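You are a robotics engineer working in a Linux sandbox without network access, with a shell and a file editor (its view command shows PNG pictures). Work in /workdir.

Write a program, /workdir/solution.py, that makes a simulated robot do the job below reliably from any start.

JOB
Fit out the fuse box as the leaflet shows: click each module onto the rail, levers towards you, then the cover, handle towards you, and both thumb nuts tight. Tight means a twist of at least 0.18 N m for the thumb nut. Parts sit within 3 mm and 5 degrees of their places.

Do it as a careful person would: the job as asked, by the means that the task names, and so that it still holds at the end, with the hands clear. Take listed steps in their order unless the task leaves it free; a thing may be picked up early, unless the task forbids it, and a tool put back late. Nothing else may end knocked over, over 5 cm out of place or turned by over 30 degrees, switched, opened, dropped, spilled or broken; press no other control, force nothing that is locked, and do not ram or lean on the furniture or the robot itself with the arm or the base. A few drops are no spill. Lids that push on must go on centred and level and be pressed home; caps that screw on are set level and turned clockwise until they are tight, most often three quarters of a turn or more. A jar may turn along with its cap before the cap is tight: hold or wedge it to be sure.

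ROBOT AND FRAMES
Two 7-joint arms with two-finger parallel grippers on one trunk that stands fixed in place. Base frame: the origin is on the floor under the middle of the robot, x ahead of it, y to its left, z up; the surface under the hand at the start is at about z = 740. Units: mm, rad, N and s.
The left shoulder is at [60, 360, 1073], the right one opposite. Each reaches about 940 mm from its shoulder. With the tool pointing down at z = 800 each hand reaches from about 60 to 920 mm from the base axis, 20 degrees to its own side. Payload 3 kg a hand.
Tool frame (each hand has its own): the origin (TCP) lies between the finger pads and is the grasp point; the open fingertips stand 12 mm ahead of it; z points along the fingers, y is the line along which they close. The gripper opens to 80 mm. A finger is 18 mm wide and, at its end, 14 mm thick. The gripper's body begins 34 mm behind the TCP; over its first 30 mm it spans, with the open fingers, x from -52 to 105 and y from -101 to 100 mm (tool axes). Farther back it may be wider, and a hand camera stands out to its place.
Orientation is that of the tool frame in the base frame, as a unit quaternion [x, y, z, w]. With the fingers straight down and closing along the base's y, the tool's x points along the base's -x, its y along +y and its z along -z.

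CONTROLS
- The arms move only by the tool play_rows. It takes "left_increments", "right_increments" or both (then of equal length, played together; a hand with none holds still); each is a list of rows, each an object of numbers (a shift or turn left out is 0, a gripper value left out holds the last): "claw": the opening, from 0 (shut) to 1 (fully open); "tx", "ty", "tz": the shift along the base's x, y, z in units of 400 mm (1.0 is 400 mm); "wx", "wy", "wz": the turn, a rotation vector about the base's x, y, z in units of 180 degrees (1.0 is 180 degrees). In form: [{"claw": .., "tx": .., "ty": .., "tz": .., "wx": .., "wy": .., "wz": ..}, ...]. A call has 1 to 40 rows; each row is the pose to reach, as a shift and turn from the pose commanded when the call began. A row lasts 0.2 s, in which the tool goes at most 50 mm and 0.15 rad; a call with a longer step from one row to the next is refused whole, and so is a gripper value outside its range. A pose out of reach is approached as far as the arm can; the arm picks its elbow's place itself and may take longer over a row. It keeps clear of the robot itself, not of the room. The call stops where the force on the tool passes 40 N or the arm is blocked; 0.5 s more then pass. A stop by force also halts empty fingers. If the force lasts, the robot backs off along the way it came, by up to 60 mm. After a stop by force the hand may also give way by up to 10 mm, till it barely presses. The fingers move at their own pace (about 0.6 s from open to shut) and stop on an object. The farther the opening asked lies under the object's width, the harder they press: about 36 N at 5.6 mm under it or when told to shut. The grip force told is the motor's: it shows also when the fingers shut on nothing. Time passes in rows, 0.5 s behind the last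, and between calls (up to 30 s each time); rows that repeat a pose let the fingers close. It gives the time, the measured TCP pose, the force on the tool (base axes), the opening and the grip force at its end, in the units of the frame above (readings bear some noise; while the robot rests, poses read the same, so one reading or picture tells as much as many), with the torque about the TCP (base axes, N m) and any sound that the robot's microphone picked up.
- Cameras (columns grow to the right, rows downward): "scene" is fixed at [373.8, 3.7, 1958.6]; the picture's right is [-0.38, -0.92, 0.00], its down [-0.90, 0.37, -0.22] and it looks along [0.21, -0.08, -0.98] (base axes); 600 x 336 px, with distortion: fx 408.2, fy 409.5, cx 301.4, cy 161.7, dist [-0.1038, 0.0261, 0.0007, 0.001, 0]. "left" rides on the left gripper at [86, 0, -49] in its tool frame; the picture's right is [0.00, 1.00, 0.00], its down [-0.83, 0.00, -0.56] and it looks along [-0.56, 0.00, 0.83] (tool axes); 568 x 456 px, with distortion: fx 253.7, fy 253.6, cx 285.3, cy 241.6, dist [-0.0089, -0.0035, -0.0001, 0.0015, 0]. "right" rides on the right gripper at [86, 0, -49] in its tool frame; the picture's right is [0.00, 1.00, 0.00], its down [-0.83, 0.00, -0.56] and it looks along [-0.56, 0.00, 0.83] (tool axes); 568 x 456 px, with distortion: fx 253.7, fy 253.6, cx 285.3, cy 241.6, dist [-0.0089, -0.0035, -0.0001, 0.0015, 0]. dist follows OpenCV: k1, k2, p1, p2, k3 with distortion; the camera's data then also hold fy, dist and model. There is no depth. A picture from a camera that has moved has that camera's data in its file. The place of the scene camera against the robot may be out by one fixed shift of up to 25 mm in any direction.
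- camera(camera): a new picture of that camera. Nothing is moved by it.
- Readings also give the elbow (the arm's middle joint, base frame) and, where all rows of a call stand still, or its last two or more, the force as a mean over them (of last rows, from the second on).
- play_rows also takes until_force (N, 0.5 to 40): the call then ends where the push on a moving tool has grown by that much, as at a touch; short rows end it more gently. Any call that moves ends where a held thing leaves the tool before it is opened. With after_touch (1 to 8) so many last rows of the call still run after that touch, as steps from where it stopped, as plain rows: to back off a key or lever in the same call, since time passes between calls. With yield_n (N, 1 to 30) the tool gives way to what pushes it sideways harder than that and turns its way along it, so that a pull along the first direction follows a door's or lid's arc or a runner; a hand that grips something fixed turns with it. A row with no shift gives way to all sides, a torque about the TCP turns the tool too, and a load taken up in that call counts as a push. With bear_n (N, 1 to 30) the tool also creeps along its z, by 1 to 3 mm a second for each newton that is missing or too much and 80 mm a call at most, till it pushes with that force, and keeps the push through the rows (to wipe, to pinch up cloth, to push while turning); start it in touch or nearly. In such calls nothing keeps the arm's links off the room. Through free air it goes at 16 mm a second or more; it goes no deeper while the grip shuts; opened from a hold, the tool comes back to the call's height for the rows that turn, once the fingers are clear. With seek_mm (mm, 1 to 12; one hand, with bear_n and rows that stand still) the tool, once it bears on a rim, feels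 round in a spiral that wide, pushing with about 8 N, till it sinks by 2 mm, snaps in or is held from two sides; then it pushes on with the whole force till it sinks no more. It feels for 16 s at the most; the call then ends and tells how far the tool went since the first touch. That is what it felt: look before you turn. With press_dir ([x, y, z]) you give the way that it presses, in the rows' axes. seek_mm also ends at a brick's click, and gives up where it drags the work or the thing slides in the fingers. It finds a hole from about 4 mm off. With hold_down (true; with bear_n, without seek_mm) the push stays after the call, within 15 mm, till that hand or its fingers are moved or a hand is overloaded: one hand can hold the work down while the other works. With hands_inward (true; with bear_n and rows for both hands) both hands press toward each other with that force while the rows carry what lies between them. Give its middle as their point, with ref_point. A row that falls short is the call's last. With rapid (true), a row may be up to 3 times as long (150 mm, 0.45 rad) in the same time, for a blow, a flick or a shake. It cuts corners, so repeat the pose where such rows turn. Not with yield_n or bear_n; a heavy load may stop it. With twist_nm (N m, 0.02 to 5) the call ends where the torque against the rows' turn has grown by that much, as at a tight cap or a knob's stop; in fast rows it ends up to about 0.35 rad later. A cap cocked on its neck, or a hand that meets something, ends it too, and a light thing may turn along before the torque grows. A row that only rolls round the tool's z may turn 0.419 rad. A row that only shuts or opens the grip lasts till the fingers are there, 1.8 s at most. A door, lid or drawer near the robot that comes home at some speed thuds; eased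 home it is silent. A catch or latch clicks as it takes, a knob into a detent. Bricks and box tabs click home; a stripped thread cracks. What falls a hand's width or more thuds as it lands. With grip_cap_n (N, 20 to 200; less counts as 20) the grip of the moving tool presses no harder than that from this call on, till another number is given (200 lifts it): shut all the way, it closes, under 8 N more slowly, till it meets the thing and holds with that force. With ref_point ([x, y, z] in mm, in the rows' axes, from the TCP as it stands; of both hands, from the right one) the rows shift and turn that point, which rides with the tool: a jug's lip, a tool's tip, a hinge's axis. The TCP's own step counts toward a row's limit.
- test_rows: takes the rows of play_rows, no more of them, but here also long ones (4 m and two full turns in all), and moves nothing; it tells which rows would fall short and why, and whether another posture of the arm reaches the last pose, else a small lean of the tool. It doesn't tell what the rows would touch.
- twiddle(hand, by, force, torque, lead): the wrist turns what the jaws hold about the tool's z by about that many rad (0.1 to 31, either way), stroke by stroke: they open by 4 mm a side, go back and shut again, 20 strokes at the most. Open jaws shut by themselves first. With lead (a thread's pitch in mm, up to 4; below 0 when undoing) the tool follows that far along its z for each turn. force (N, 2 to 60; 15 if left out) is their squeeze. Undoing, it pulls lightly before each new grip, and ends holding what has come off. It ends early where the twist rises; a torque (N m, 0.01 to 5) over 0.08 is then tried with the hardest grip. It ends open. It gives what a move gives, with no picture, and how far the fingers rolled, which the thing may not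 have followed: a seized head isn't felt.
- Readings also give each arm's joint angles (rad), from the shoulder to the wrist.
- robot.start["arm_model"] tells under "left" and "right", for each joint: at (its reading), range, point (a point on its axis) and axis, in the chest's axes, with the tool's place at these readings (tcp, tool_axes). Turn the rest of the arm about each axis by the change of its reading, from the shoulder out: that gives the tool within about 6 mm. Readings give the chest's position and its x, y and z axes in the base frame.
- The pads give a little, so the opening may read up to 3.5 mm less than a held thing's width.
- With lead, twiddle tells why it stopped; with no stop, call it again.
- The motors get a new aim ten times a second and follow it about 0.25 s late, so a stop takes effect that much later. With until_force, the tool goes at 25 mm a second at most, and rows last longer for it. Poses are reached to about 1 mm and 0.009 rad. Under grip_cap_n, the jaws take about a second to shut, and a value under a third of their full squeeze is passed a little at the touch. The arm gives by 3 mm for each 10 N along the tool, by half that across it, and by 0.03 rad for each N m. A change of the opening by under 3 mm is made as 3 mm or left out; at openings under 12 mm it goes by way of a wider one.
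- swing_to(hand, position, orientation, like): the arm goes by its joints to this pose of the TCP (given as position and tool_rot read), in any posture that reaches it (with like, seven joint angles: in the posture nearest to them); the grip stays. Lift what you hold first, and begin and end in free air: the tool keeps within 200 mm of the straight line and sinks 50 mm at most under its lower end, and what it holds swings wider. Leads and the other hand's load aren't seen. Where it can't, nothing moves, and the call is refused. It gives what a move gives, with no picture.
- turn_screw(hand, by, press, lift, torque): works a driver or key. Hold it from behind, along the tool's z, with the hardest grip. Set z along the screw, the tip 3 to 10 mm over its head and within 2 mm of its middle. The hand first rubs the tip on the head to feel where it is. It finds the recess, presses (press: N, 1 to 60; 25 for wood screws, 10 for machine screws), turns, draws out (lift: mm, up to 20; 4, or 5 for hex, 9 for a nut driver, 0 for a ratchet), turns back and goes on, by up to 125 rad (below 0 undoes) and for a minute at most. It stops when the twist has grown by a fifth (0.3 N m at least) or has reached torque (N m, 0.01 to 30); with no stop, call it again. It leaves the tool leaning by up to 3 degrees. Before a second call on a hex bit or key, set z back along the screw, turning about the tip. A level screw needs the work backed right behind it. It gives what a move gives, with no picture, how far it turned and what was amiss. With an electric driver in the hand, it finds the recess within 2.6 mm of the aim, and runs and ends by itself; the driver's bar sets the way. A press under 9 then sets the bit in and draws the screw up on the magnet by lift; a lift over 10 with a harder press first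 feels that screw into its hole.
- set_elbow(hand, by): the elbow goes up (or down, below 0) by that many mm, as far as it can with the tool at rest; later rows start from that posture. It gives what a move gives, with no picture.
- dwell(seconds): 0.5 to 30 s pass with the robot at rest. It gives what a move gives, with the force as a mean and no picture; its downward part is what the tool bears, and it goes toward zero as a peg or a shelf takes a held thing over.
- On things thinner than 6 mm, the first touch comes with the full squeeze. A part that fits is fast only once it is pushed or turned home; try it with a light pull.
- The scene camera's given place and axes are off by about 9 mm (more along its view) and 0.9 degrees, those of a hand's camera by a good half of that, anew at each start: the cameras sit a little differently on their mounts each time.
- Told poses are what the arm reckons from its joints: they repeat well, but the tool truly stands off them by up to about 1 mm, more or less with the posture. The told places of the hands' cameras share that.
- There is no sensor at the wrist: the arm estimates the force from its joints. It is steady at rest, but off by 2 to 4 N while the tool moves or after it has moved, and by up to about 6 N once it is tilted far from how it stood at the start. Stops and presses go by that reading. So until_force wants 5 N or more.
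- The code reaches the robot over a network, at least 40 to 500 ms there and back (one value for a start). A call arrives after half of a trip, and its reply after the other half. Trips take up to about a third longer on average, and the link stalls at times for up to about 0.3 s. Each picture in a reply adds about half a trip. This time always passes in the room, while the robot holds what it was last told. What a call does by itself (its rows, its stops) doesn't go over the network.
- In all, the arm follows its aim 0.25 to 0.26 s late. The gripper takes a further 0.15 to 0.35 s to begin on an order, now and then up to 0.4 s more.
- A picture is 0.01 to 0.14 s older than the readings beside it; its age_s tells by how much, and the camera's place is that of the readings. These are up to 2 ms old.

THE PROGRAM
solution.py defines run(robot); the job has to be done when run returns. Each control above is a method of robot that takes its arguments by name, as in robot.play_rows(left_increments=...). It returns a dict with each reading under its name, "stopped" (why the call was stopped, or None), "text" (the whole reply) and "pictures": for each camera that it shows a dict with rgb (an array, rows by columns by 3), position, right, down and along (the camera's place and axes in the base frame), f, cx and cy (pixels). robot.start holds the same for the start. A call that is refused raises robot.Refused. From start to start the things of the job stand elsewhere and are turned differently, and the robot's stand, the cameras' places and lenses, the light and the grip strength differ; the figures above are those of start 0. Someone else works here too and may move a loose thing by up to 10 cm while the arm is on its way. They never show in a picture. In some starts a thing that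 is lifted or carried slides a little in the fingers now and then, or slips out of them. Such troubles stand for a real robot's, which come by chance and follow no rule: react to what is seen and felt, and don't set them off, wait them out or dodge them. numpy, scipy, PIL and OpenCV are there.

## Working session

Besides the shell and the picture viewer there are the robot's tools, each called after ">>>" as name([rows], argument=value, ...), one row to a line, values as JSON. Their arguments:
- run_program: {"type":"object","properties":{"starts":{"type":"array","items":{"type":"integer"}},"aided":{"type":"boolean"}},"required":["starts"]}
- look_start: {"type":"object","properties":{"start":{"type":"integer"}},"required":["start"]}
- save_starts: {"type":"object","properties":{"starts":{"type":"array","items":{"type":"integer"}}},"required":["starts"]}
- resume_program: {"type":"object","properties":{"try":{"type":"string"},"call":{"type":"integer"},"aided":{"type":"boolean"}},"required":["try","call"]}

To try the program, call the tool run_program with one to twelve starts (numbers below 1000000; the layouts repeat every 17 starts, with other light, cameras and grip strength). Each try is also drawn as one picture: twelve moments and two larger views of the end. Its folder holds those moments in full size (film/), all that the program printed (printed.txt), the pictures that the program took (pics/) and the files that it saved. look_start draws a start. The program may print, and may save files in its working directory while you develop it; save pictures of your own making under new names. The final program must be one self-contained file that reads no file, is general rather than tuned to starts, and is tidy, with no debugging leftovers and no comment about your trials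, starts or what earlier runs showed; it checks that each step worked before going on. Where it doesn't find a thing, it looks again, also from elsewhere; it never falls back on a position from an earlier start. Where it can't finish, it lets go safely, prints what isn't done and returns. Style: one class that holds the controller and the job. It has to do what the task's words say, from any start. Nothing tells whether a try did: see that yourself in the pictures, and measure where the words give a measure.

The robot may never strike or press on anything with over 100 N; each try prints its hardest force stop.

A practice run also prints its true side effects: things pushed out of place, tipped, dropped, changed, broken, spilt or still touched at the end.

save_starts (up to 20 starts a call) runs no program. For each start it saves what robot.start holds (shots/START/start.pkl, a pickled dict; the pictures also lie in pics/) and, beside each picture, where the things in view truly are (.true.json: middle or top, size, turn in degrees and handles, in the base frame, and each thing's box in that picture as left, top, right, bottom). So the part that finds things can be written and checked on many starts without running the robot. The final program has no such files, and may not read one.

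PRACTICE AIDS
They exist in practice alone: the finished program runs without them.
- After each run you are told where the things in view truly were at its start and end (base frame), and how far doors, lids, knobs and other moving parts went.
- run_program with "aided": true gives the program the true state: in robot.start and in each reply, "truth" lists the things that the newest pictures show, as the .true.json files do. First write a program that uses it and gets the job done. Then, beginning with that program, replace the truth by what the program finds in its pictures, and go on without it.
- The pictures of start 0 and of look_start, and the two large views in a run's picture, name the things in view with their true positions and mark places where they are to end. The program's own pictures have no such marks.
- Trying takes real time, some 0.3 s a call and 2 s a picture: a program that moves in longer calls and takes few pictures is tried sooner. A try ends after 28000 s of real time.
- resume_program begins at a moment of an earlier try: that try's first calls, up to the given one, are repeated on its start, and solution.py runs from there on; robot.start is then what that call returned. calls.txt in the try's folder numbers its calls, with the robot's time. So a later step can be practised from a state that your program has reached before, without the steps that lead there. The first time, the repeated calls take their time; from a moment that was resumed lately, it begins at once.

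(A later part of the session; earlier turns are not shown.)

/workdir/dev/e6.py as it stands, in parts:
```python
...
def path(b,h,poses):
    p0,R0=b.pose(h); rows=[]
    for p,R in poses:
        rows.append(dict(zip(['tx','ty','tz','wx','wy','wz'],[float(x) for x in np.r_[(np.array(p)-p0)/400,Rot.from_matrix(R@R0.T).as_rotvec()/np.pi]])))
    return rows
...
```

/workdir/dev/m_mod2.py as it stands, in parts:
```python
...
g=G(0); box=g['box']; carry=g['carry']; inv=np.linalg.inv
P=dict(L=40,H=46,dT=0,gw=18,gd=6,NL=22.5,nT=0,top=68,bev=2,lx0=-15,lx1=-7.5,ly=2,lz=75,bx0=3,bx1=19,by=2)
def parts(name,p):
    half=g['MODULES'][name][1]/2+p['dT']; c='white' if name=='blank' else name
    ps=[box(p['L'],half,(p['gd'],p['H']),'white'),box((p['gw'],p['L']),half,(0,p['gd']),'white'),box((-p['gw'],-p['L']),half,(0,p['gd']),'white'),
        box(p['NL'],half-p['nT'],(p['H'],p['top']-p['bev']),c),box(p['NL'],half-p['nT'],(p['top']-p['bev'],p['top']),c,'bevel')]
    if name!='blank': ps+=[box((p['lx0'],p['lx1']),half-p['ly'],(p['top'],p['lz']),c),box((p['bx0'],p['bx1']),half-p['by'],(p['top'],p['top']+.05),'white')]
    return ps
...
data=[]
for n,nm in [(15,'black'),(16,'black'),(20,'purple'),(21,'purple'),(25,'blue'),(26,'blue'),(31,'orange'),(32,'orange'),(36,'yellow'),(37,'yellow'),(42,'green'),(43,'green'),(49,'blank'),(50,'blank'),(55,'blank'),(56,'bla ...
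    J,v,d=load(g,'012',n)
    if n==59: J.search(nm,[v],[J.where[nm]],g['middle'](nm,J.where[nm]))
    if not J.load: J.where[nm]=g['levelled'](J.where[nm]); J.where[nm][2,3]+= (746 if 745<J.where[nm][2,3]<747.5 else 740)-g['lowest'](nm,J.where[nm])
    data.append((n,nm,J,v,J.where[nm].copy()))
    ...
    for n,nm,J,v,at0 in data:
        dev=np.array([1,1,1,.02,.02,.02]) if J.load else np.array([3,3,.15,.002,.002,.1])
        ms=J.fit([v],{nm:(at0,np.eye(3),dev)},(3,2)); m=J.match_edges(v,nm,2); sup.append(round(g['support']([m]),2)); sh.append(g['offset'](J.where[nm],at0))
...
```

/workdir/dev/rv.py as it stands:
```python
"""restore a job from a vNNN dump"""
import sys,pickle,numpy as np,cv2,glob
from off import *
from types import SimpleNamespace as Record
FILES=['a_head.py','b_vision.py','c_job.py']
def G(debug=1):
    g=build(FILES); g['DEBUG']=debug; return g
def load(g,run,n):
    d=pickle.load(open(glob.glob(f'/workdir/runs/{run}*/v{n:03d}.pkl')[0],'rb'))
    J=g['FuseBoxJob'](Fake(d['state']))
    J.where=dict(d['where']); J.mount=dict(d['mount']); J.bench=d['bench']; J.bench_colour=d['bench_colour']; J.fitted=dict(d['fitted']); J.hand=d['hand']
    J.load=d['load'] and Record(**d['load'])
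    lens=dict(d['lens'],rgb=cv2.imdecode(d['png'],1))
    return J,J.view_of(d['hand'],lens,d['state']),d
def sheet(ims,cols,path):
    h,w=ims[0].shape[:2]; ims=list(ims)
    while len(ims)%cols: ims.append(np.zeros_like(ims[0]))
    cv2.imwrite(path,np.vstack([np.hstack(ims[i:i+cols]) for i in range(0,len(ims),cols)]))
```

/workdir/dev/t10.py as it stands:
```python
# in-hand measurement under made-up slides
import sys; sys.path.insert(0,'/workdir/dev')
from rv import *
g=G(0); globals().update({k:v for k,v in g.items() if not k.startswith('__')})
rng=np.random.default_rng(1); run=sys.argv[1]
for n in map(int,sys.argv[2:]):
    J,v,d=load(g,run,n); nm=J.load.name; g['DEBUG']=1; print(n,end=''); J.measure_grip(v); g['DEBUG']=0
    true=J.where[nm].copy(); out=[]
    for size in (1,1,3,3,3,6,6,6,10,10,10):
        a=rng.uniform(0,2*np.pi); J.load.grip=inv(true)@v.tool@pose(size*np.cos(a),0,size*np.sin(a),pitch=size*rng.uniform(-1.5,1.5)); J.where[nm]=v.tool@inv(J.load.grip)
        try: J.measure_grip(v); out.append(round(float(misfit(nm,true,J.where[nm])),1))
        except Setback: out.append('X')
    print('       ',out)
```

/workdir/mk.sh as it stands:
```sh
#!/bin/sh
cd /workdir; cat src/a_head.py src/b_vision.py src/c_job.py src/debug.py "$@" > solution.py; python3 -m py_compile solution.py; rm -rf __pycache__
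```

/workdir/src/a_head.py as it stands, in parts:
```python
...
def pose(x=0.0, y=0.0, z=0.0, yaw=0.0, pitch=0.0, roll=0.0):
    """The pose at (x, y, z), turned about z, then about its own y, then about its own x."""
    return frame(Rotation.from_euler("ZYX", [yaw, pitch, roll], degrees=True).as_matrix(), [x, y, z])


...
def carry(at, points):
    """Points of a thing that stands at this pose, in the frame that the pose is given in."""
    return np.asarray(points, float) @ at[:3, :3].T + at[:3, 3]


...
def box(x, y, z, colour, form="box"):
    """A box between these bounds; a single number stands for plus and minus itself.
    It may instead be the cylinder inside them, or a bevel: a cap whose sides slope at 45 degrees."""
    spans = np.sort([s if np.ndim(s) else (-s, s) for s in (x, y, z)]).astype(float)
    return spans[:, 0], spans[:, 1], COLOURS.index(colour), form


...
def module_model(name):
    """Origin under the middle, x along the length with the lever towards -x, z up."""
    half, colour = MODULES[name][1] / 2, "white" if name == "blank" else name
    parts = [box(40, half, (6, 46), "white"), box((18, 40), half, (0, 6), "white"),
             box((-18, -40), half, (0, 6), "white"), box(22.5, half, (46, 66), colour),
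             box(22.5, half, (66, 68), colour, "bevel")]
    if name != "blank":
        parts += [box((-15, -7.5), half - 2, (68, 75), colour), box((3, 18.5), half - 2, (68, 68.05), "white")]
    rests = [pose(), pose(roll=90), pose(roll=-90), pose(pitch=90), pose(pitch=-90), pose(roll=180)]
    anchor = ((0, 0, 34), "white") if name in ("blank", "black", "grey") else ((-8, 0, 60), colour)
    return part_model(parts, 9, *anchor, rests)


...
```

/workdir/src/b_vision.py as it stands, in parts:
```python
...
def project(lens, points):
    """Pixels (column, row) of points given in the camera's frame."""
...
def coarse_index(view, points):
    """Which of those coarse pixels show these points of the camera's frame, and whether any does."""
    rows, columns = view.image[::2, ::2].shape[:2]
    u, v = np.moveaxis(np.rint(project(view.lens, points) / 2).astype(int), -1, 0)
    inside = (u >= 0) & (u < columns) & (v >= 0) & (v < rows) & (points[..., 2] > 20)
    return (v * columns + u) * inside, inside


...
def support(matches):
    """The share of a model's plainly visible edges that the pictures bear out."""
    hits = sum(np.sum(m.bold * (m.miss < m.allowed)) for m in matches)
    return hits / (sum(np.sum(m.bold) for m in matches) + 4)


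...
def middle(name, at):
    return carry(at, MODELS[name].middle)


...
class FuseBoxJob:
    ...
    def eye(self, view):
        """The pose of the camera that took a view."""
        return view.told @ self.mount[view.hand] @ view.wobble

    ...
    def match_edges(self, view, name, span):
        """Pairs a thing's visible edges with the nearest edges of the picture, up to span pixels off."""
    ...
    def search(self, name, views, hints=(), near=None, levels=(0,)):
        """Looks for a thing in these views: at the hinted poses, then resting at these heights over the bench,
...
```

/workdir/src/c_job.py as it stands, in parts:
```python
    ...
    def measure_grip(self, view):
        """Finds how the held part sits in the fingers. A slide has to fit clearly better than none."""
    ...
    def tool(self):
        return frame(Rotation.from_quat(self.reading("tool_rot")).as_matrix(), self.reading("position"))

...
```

View /tmp/o.png

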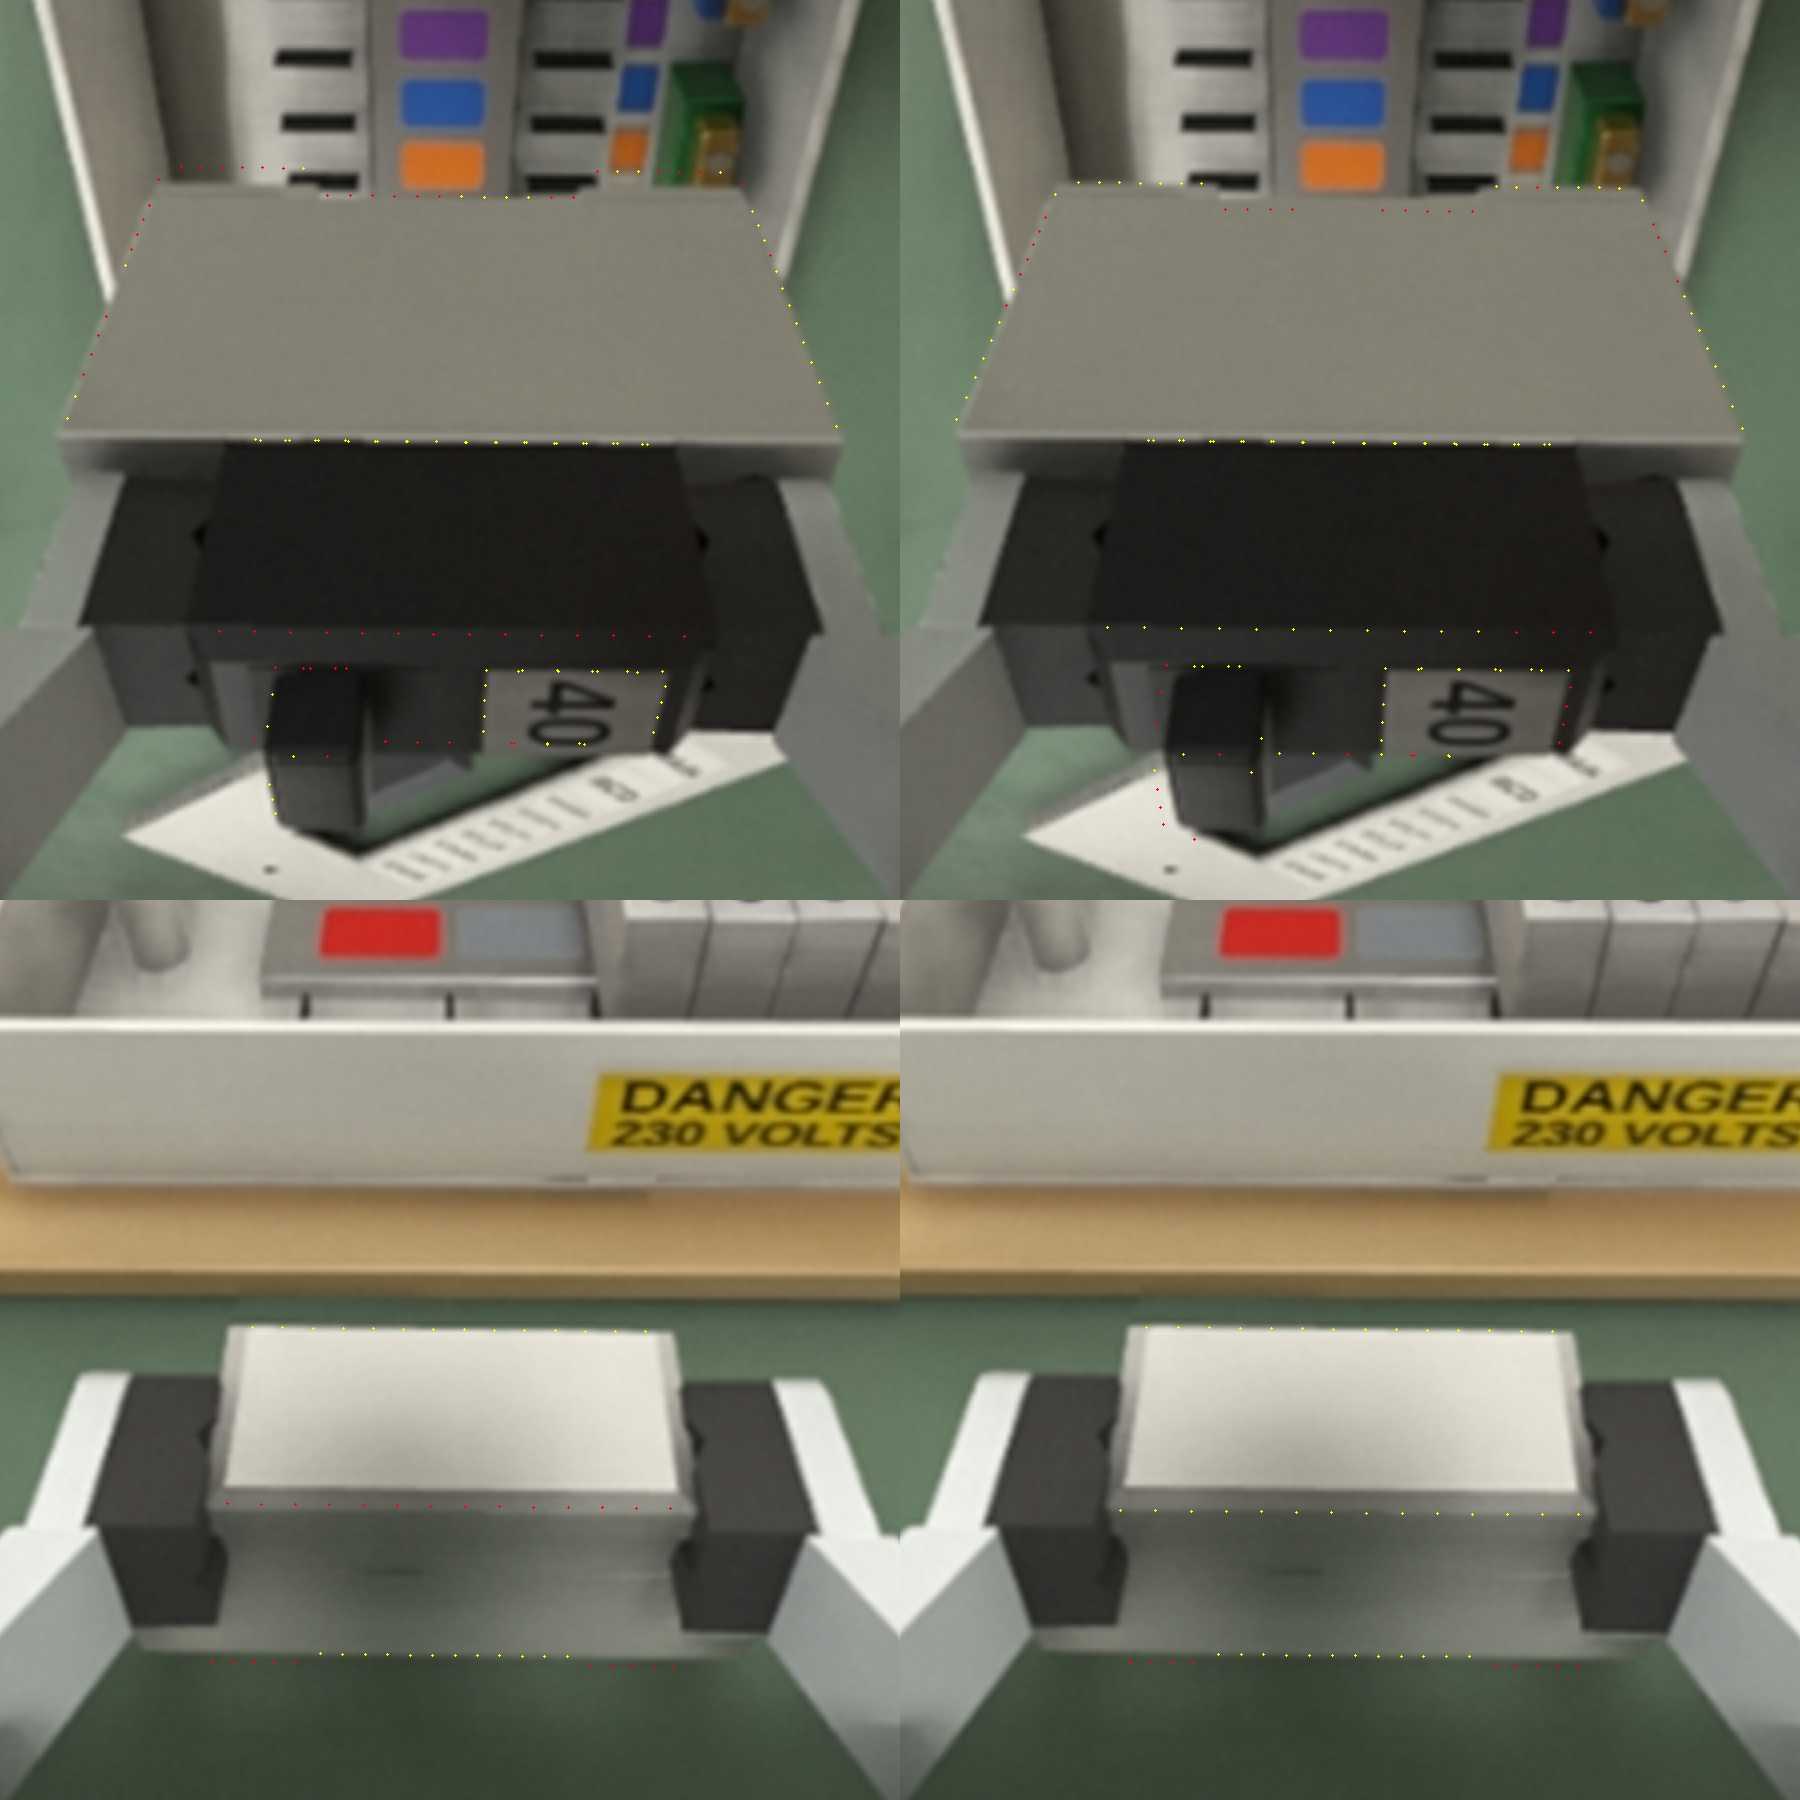

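```bash
cd /workdir && ls runs; ls runs/01[01]*/ runs/00[2-7]*/ | head -150 | tr '\n' ' '; cat > /tmp/a.py <<'EOF'
import sys; sys.path.insert(0,'/workdir/dev')
from rv import *
g=G(0); globals().update({k:v for k,v in g.items() if not k.startswith('__')})
J0,v,d=load(g,'012',15); W=J0.where
rows=[]
for n in range(1,69):
    J,v,d=load(g,'012',n)
    if n<15: J.mount=J0.mount; J.where=dict(W)
    if n==59: J.search('blank',[v],[J.where['blank']],middle('blank',J.where['blank']))
    for nm in ('grey','blank'):
        if nm not in J.where or J.load and J.load.name==nm: continue
        e=inv(J.where[nm])@J.eye(v); s=carry(inv(e),[[0,0,10]]); 
        if coarse_index(v,s)[1][0] and e[2,3]<20: rows.append((norm(e[:3,3]),n,nm,e[:3,3],project(v.lens,s)[0],v))
rows.sort(key=lambda r:r[0]); ims=[]
for r in rows[:6]:
    print(r[:5]); u,w=r[4]; im=cv2.getRectSubPix(np.asarray(r[5].lens['rgb'])[:,:,::-1].copy(),(130,110),(float(u),float(w)))
    ims.append(cv2.resize(im,None,fx=5,fy=5,interpolation=cv2.INTER_CUBIC))
sheet(ims,3,'/tmp/o.png')
EOF
export OMP_NUM_THREADS=1 OPENBLAS_NUM_THREADS=1; python3 /tmp/a.py
```

```text
002_start1
003_start0
004_start7
005_start0
006_start0
007_start0
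008_start17
008_start18
008_start19
008_start20
008_start21
008_start22
008_start23
008_start24
008_start25
009_start26
009_start27
009_start28
009_start29
009_start30
009_start31
009_start32
009_start33
010_start27
011_start44
012_start44
runs/002_start1/: pics  runs/003_start0/: calls.txt film film.png p001_right.pkl p002_right.pkl p003_right.pkl p004_right.pkl p005_right.pkl p006_right.pkl p007_right.pkl p008_right.pkl p009_right.pkl p010_right.pkl p011_right.pkl p012_right.pkl p013_left.pkl p014_left.pkl p015_left.pkl p016_left.pkl pics printed.txt solution.py  runs/004_start7/: calls.txt film film.png p001_case_right.pkl p002_case_right.pkl p003_case_right.pkl p004_case_right.pkl p005_case_right.pkl p006_case_right.pkl p007_case_right.pkl p008_case_right.pkl p009_case_right.pkl p010_case_right.pkl p011_cover_right.pkl p012_cover_right.pkl p013_cover_right.pkl p014_cover_right.pkl p015_nut_right.pkl p016_nut_right.pkl p017_nut_right.pkl p018_case_left.pkl p019_case_left.pkl p020_case_left.pkl p021_case_left.pkl p022_case_left.pkl p023_holder_left.pkl p024_holder_left.pkl p025_holder_left.pkl p026_holder_left.pkl p027_holder_left.pkl p028_holder_left.pkl p029_holder_left.pkl p030_blank_left.pkl p031_blank_left.pkl p032_blank_left.pkl p033_blank_left.pkl p034_blank_left.pkl p035_blank_left.pkl p036_blank_left.pkl p037_grey_left.pkl p038_grey_left.pkl p039_grey_left.pkl p040_grey_left.pkl p041_grey_left.pkl p042_grey_left.pkl p043_grey_left.pkl p044_red_left.pkl p045_red_left.pkl p046_red_left.pkl p047_red_left.pkl p048_red_left.pkl p049_red_left.pkl p050_red_left.pkl p051_hand.pkl p052_hand.pkl p053_hand.pkl p054_fing.pkl p055_hand.pkl p056_fing.pkl p057_fing.pkl pics printed.txt solution.py  runs/005_start0/: calls.txt film film.png p001_pre.pkl p002_held.pkl p003_held.pkl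 p004_over.pkl p005_in.pkl p006_pre.pkl p007_held.pkl p008_held.pkl p009_over.pkl p010_in.pkl p011_pre.pkl p012_held.pkl p013_held.pkl p014_over.pkl p015_in.pkl pics printed.txt solution.py  runs/006_start0/: calls.txt film film.png p001_in.pkl p002_in.pkl p003_in.pkl pics printed.txt solution.py  runs/007_start0/: calls.txt film film.png p001_pre.pkl p002_held.pkl p003_held.pkl p004_over.pkl p005_over.pkl p006_in.pkl p007_pre.pkl p008_held.pkl p009_over.pkl p010_done.pkl p011_pre.pkl p012_held.pkl p013_over.pkl p014_done.pkl pics printed.txt solution.py  runs/010_start27/: calls.txt (np.float64(156.30203991068612), 32, 'grey', array([ -46.84, -149.12,   -0.48]), array([188.77,  31.37]))
(np.float64(196.22929600154245), 62, 'blank', array([ 88.64, 145.45, -97.42]), array([429.86, 243.41]))
(np.float64(196.42645693315583), 68, 'blank', array([ 88.28, 146.16, -97.1 ]), array([428.51, 241.3 ]))
(np.float64(197.07290691399086), 65, 'blank', array([ 88.63, 145.81, -98.61]), array([429.02, 241.73]))
(np.float64(199.68743635556478), 64, 'blank', array([ 89.25, 150.46, -96.28]), array([427.14, 237.85]))
(np.float64(200.27977221725817), 67, 'blank', array([ 89.06, 151.73, -95.69]), array([425.16, 239.  ]))
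```

View /tmp/o.png

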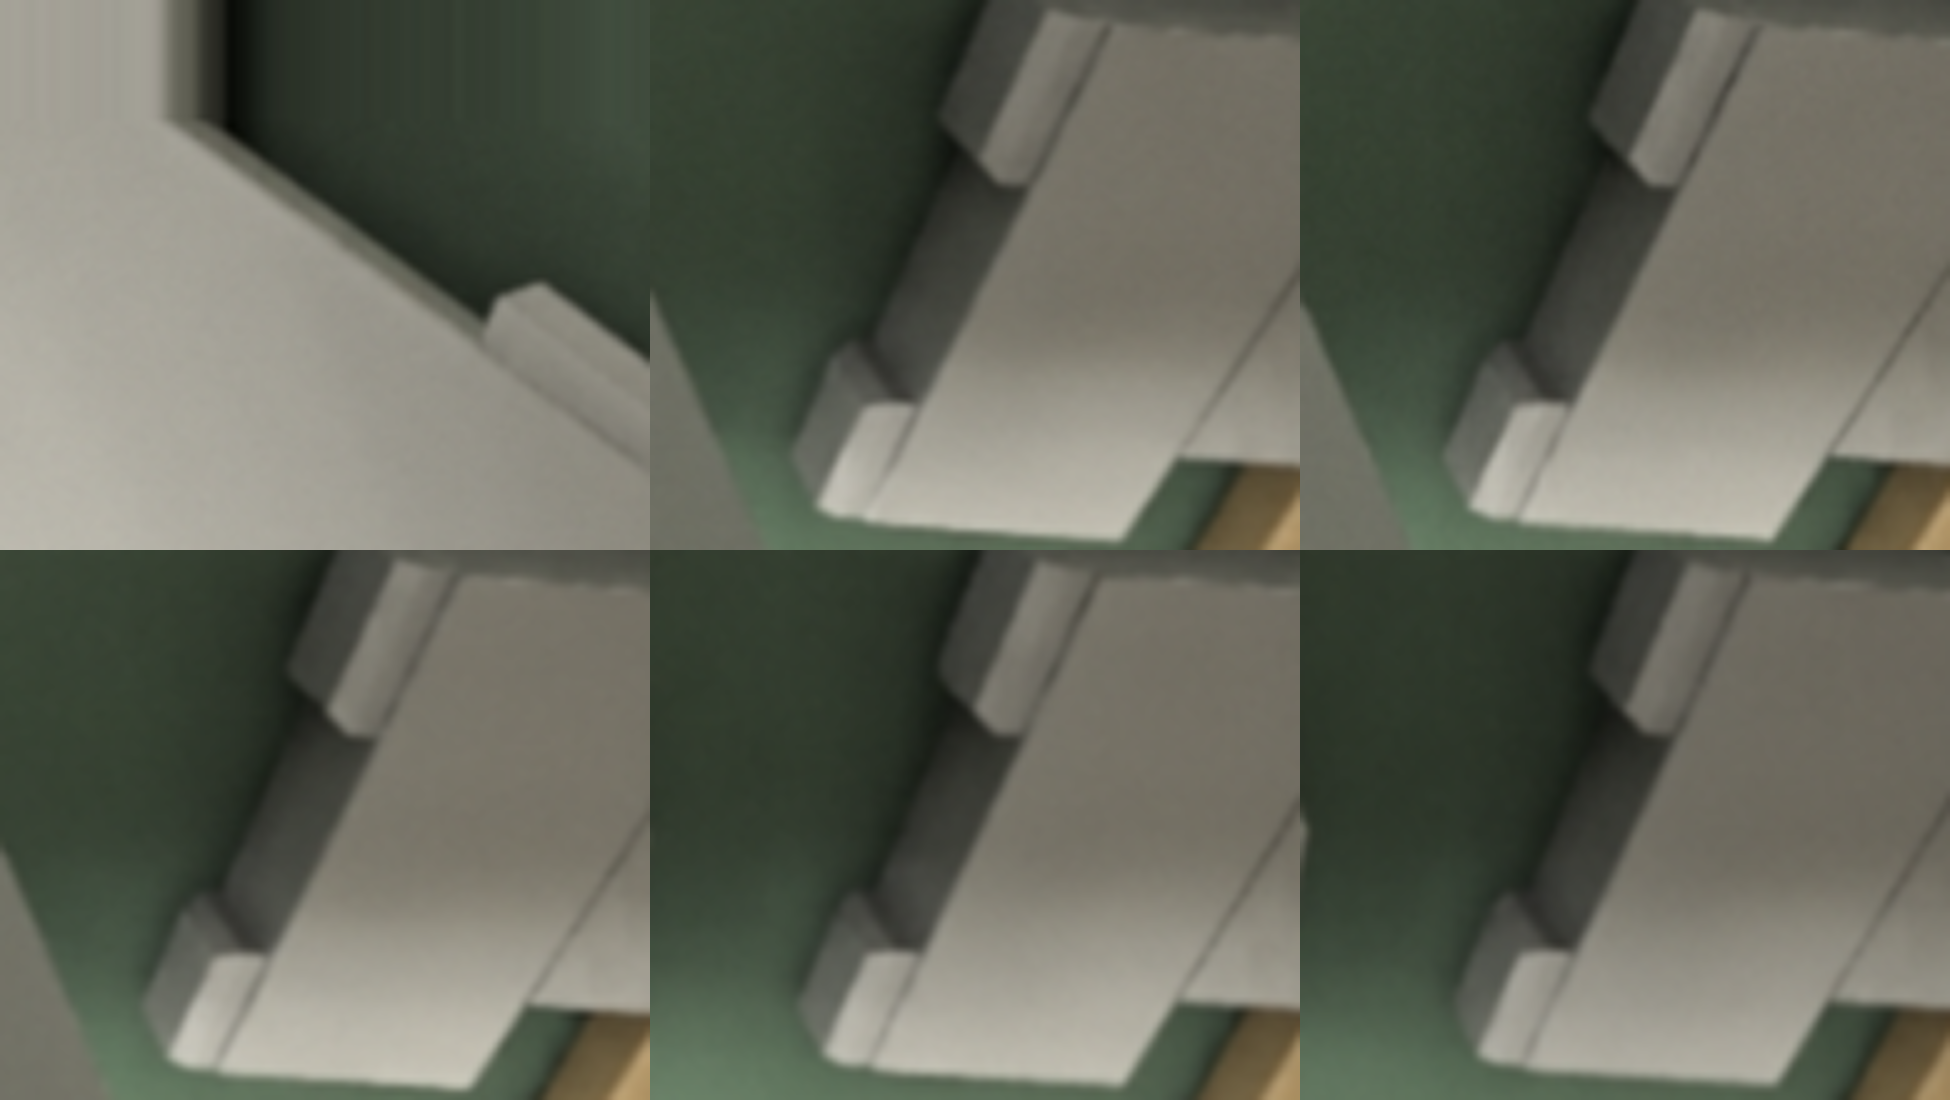

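```bash
cd /workdir && python3 - <<'EOF'
s=open('dev/m_mod2.py').read()
s=s.replace("P=dict(L=40,","P=dict(fz=3,fy=2,fg=2,fo=1.5,z0=0,L=40,").replace("bx1=19","bx1=18.5")
s=s.replace("box((p['gw'],p['L']),half,(0,p['gd']),'white'),box((-p['gw'],-p['L']),half,(0,p['gd']),'white'),",
 "*[b for s in (1,-1) for b in (box((s*p['gw'],s*p['L']),half,(p['fz'],p['gd']+3),'white'),box((s*(p['gw']+p['fg']),s*(p['L']-p['fo'])),half-p['fy'],(p['z0'],9),'white'))],")
s=s.replace("(51,'blank'),(57,'blank')]","(57,'blank'),(62,'blank'),(64,'blank'),(65,'blank'),(67,'blank'),(68,'blank'),(18,'black'),(45,'green'),(68,'red')]")
s=s.replace("    if not J.load: J.where","    if J.load and J.load.name!=nm: J.load=None\n    if not J.load: J.where")
s=s.replace("dev=np.array([1,1,1,.02,.02,.02])","dev=np.array([1,1,1,.005,.005,.005])")
open('dev/m_mod2.py','w').write(s)
EOF
export OMP_NUM_THREADS=1 OPENBLAS_NUM_THREADS=1; python3 dev/m_mod2.py | cut -c1-330
```

```text
{'fz': 3.46, 'fy': 2.83, 'fg': 1.75, 'fo': 1.08, 'z0': -0.12, 'L': 40.01, 'H': 46.17, 'dT': 0.03, 'gw': 18.16, 'gd': 6.13, 'NL': 22.54, 'nT': -0.08, 'top': 67.99, 'bev': 2.01, 'lx0': -14.99, 'lx1': -7.27, 'ly': 1.82, 'lz': 74.92, 'bx0': 2.92, 'bx1': 18.39, 'by': 1.91} 0.89975
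{'fz': 3.74, 'fy': 2.88, 'fg': 1.59, 'fo': 0.48, 'z0': -0.08, 'L': 40.01, 'H': 46.24, 'dT': 0.05, 'gw': 18.21, 'gd': 6.2, 'NL': 22.56, 'nT': -0.12, 'top': 67.95, 'bev': 2.01, 'lx0': -14.95, 'lx1': -7.19, 'ly': 1.72, 'lz': 74.86, 'bx0': 2.92, 'bx1': 18.38, 'by': 1.86} 0.9167500000000001
{'fz': 3.89, 'fy': 2.89, 'fg': 1.56, 'fo': 0.24, 'z0': -0.05, 'L': 40.0, 'H': 46.29, 'dT': 0.06, 'gw': 18.19, 'gd': 6.23, 'NL': 22.56, 'nT': -0.14, 'top': 67.93, 'bev': 2.01, 'lx0': -14.92, 'lx1': -7.15, 'ly': 1.67, 'lz': 74.83, 'bx0': 2.93, 'bx1': 18.38, 'by': 1.81} 0.9184999999999999
{'fz': 3.99, 'fy': 2.89, 'fg': 1.62, 'fo': 0.09, 'z0': -0.03, 'L': 40.0, 'H': 46.32, 'dT': 0.06, 'gw': 18.13, 'gd': 6.25, 'NL': 22.56, 'nT': -0.15, 'top': 67.92, 'bev': 2.0, 'lx0': -14.91, 'lx1': -7.14, 'ly': 1.64, 'lz': 74.81, 'bx0': 2.93, 'bx1': 18.39, 'by': 1.78} 0.9169999999999998
{'fz': 4.04, 'fy': 2.89, 'fg': 1.71, 'fo': 0.01, 'z0': -0.01, 'L': 40.0, 'H': 46.34, 'dT': 0.07, 'gw': 18.03, 'gd': 6.27, 'NL': 22.55, 'nT': -0.16, 'top': 67.92, 'bev': 1.99, 'lx0': -14.9, 'lx1': -7.14, 'ly': 1.64, 'lz': 74.8, 'bx0': 2.93, 'bx1': 18.39, 'by': 1.76} 0.916
{'fz': 4.05, 'fy': 2.92, 'fg': 1.74, 'fo': 0.04, 'z0': 0.01, 'L': 40.0, 'H': 46.35, 'dT': 0.07, 'gw': 17.98, 'gd': 6.27, 'NL': 22.55, 'nT': -0.16, 'top': 67.91, 'bev': 1.98, 'lx0': -14.9, 'lx1': -7.14, 'ly': 1.63, 'lz': 74.79, 'bx0': 2.93, 'bx1': 18.39, 'by': 1.74} 0.91525
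[0.17 0.09 0.35 0.2  0.15 0.03 0.12 0.03 0.32 0.15 0.03 0.03 0.11 0.04 0.05 0.06 0.07 0.11 0.04 0.04 0.07]
(15, 'black') 0.97 [-0.44 -0.88 -0.   -0.02 -0.    0.01]
(16, 'black') 0.9 [-0.02  0.07  0.    0.01  0.01 -0.11]
(20, 'purple') 0.98 [-0.1  -0.26  0.01 -0.01 -0.   -0.07]
(21, 'purple') 0.95 [-0.34 -0.38  0.04 -0.02  0.02  0.12]
(25, 'blue') 0.98 [-0.28 -0.29 -0.02 -0.02 -0.01  0.07]
(26, 'blue') 0.92 [-0.14  0.03  0.02  0.01  0.    0.3 ]
(31, 'orange') 0.97 [-0.37  0.17  0.01 -0.02 -0.01  0.1 ]
(32, 'orange') 0.96 [ 0.06 -0.64  0.04 -0.01 -0.01  0.6 ]
(36, 'yellow') 0.97 [-0.06 -0.8   0.01 -0.02 -0.01 -0.3 ]
(37, 'yellow') 0.89 [-0.24 -0.46  0.09 -0.03  0.01  0.23]
(42, 'green') 0.98 [-0.46 -0.49 -0.   -0.02  0.    0.04]
(43, 'green') 0.87 [-0.2   0.12  0.04 -0.01  0.02  0.41]
(49, 'blank') 0.94 [ 0.09  0.04  0.02 -0.    0.01  0.1 ]
(50, 'blank') 0.94 [-0.15 -0.13 -0.03  0.    0.   -0.03]
(55, 'blank') 0.84 [-0.29 -0.4   0.02 -0.01  0.01 -0.05]
(56, 'blank') 0.97 [-1.02 -0.47  0.04  0.03 -0.04 -0.21]
(59, 'blank') 0.93 [-0.34  0.05 -0.02  0.   -0.   -0.04]
(60, 'red') 0.98 [-0.4  -0.06 -0.01 -0.03  0.02 -0.24]
(61, 'red') 0.91 [-0.16 -0.09  0.02 -0.04  0.04 -0.01]
(63, 'red') 0.99 [-0.26  0.69 -0.06 -0.05  0.01 -0.3 ]
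(64, 'red') 0.94 [-0.11 -0.02 -0.11 -0.    0.02  0.27]
(66, 'red') 0.98 [ 0.44  1.25 -0.08 -0.05  0.02 -0.5 ]
(67, 'red') 0.98 [ 0.19 -0.34 -0.1  -0.03  0.03  0.63]
(17, 'black') 0.86 [ 0.17  0.24  1.1   0.09  0.05 -0.14]
(22, 'purple') 0.88 [ 0.14 -0.17 -0.61  0.21  0.08 -0.21]
(27, 'blue') 0.9 [-0.22  0.63  1.1   0.11  0.41 -0.03]
(33, 'orange') 0.92 [-0.14  0.31  1.35  0.04  0.31  0.21]
(38, 'yellow') 0.9 [ 0.03  0.09 -0.03  0.02  0.18  0.07]
(44, 'green') 0.88 [ 0.18 -0.13  0.48  0.26  0.02 -0.13]
(62, 'red') 0.88 [0.02 0.87 1.06 0.   0.17 0.22]
(65, 'red') 0.89 [ 0.23  0.1  -0.    0.14 -0.03  0.19]
(57, 'blank') 0.92 [-0.14  0.    0.66  0.01 -0.18  0.01]
(62, 'blank') 0.81 [-0.81  0.38  0.   -0.03 -0.02  0.14]
(64, 'blank') 0.83 [-0.94  0.41 -0.01 -0.01 -0.01  0.18]
(65, 'blank') 0.84 [-0.9   0.38  0.04 -0.04 -0.03  0.14]
(67, 'blank') 0.82 [-0.57  0.46 -0.02 -0.02 -0.    0.12]
(68, 'blank') 0.84 [-0.64  0.3  -0.01 -0.02 -0.01  0.13]
(18, 'black') 0.89 [ 0.27 -0.15  0.16 -0.61 -0.2  -0.11]
(45, 'green') 0.92 [ 0.14  0.96  0.64  0.01 -0.07 -0.13]
(68, 'red') 0.89 [ 0.24 -0.29 -0.17 -0.11 -0.04  0.18]
```

```bash
cd /workdir && python3 - <<'EOF'
p='src/a_head.py'; s=open(p).read()
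a=s.index('    parts = [box(40, half, (6, 46), "white"), box((18, 40)'); b=s.index('    if name != "blank":\n        parts +=')
s=s[:a]+'''    parts = [box(40, half, (6, 46), "white"), box(22.5, half, (46, 66), colour), box(22.5, half, (66, 68), colour, "bevel")]
    for s in (1, -1):
        parts += [box((18 * s, 40 * s), half, (4, 9), "white"), box((20 * s, 39.9 * s), half - 3, (0, 9), "white")]
'''+s[b:]
s=s.replace("box((-15, -7.5), half - 2, (68, 75), colour)","box((-15, -7.3), half - 1.8, (68, 75), colour)")
open(p,'w').write(s)
EOF
export OMP_NUM_THREADS=1 OPENBLAS_NUM_THREADS=1; time python3 dev/t10.py 012 17 18 22 23 27 38 39 44 46 51 57 62
```

```text
17    grip black 0.87 [47, 49, 52, 52, 52, 48, 28, 45, 3, 16, 38, 22] [ 0.09  0.15 -0.82  0.07  0.5   0.04]
        [0.3, 0.1, 0.4, 0.1, 0.3, 0.2, 0.3, 0.1, 0.1, 0.3, 0.9]
18    grip black 0.9 [60, 63, 63, 64, 63, 63, 16, 16, 62, 62, 17, 63] [-0.61  0.12 -0.18 -0.07 -1.08  0.01]
        [0.1, 0.1, 0.1, 0.4, 0.1, 0.2, 0.1, 0.2, 0.1, 0.1, 0.1]
22    grip purple 0.85 [58, 59, 59, 59, 59, 59, 58, 38, 58, 39, 24, 50] [-0.19  0.18  1.11  0.06  1.09  0.14]
        [0.1, 0.1, 0.1, 0.1, 0.2, 0.1, 0.1, 0.1, 0.1, 0.1, 0.2]
23    grip purple 0.71 [21, 22, 19, 21, 22, 21, 20, 19, 21, 7, 20, 13] [-2.47 -0.06 -2.22 -0.09 -4.93 -0.05]
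        [0.4, 0.3, 0.4, 3.3, 5.9, 0.5, 0.6, 5.9, 5.9, 5.7, 6.8]
27    grip blue 0.89 [61, 62, 62, 62, 62, 61, 61, 61, 46, 19, 23, 27] [ 0.56 -0.02 -0.57  0.23  0.96 -0.01]
        [0.3, 0.3, 0.4, 1.1, 0.5, 1.1, 0.3, 0.4, 0.2, 0.4, 0.2]
38    grip yellow 0.85 [64, 64, 64, 63, 63, 46, 62, 55, 42, 17, 54, 20] [-0.16  0.15  0.27  0.1   0.27 -0.08]
        [0.6, 0.3, 0.8, 0.7, 0.5, 0.7, 0.6, 0.7, 0.6, 0.6, 0.4]
39    grip yellow 0.78 [29, 31, 30, 30, 25, 29, 20, 28, 13, 30, 22, 8] [ 0.11 -0.02 -0.62  0.03 -1.13  0.09]
        [1.8, 0.2, 0.2, 0.4, 0.6, 0.9, 0.5, 0.5, 0.2, 2.6, 0.4]
44    grip green 0.91 [57, 56, 56, 56, 56, 57, 56, 55, 55, 10, 56, 54] [-0.23  0.26 -0.08 -0.04  0.9   0.12]
        [0.5, 0.4, 0.3, 0.4, 0.5, 0.2, 0.4, 0.4, 0.8, 0.6, 0.5]
46    grip green 0.84 [19, 20, 20, 18, 12, 14, 12, 15, 18, 8, 16, 7] [ 0.74  0.1  -0.35 -0.07  0.4   0.08]
        [0.1, 0.9, 1.4, 4.3, 0.3, 0.8, 1.3, 0.6, 12.2, 1.8, 1.4]
51    grip blank 0.89 [8, 19, 20, 20, 7, 15, 10, 9, 10, 24, 21, 13] [ 2.46  0.   -2.43 -0.03  0.28  0.02]
        [0.0, 0.0, 0.4, 0.1, 10.7, 0.3, 0.2, 0.0, 0.2, 11.3, 10.8]
57    grip blank 0.89 [16, 23, 20, 18, 18, 14, 21, 13, 7, 6, 10, 0] [ 2.7  -0.   -1.11  0.02  0.7   0.  ]
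        [0.6, 0.6, 0.2, 1.4, 0.5, 0.1, 10.4, 10.3, 10.8, 10.0, 0.6]
62    grip red 0.88 [91, 93, 93, 93, 92, 83, 86, 38, 31, 23, 92, 14] [ 0.57  0.14 -0.65  0.09  0.23 -0.26]
        [0.1, 0.2, 0.1, 0.2, 0.2, 0.2, 0.2, 0.2, 0.2, 0.1, 0.2]
real	1m22.329s
user	1m20.699s
sys	0m1.592s
```

```bash
cd /workdir && cat > /tmp/a.py <<'EOF'
import sys; sys.path.insert(0,'/workdir/dev')
from rv import *
g=G(0); globals().update({k:v for k,v in g.items() if not k.startswith('__')})
for hi,lo in ((17,18),(22,23),(27,28),(33,34),(38,39),(45,46)):
    J,v,d=load(g,'012',hi); nm=J.load.name; J.measure_grip(v); grip=J.load.grip; a=J.match_edges(v,nm,2)
    J,v,d=load(g,'012',lo); out=[]
    for x,z,p in ((0,0,0),(0,1,0),(0,2,0),(0,4,0),(2,0,0),(-2,0,0),(4,0,0),(0,0,3),(0,0,-3),(0,0,8)):
        J.where[nm]=v.tool@pose(x,0,z,pitch=p)@inv(grip); m=J.match_edges(v,nm,2); out.append(support([m]))
    print(nm,round(support([a]),2),np.array(out))
EOF
export OMP_NUM_THREADS=1 OPENBLAS_NUM_THREADS=1; python3 /tmp/a.py
```

```text
black 0.87 [0.9  0.62 0.54 0.27 0.59 0.32 0.17 0.73 0.65 0.7 ]
purple 0.85 [0.76 0.73 0.29 0.53 0.7  0.58 0.32 0.64 0.58 0.62]
blue 0.89 [0.75 0.72 0.32 0.43 0.69 0.59 0.38 0.7  0.66 0.62]
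orange 0.89 [0.72 0.63 0.32 0.47 0.62 0.47 0.37 0.63 0.59 0.55]
yellow 0.85 [0.75 0.49 0.29 0.49 0.39 0.51 0.39 0.53 0.7  0.56]
green 0.88 [0.84 0.57 0.2  0.37 0.43 0.49 0.41 0.77 0.64 0.5 ]
```

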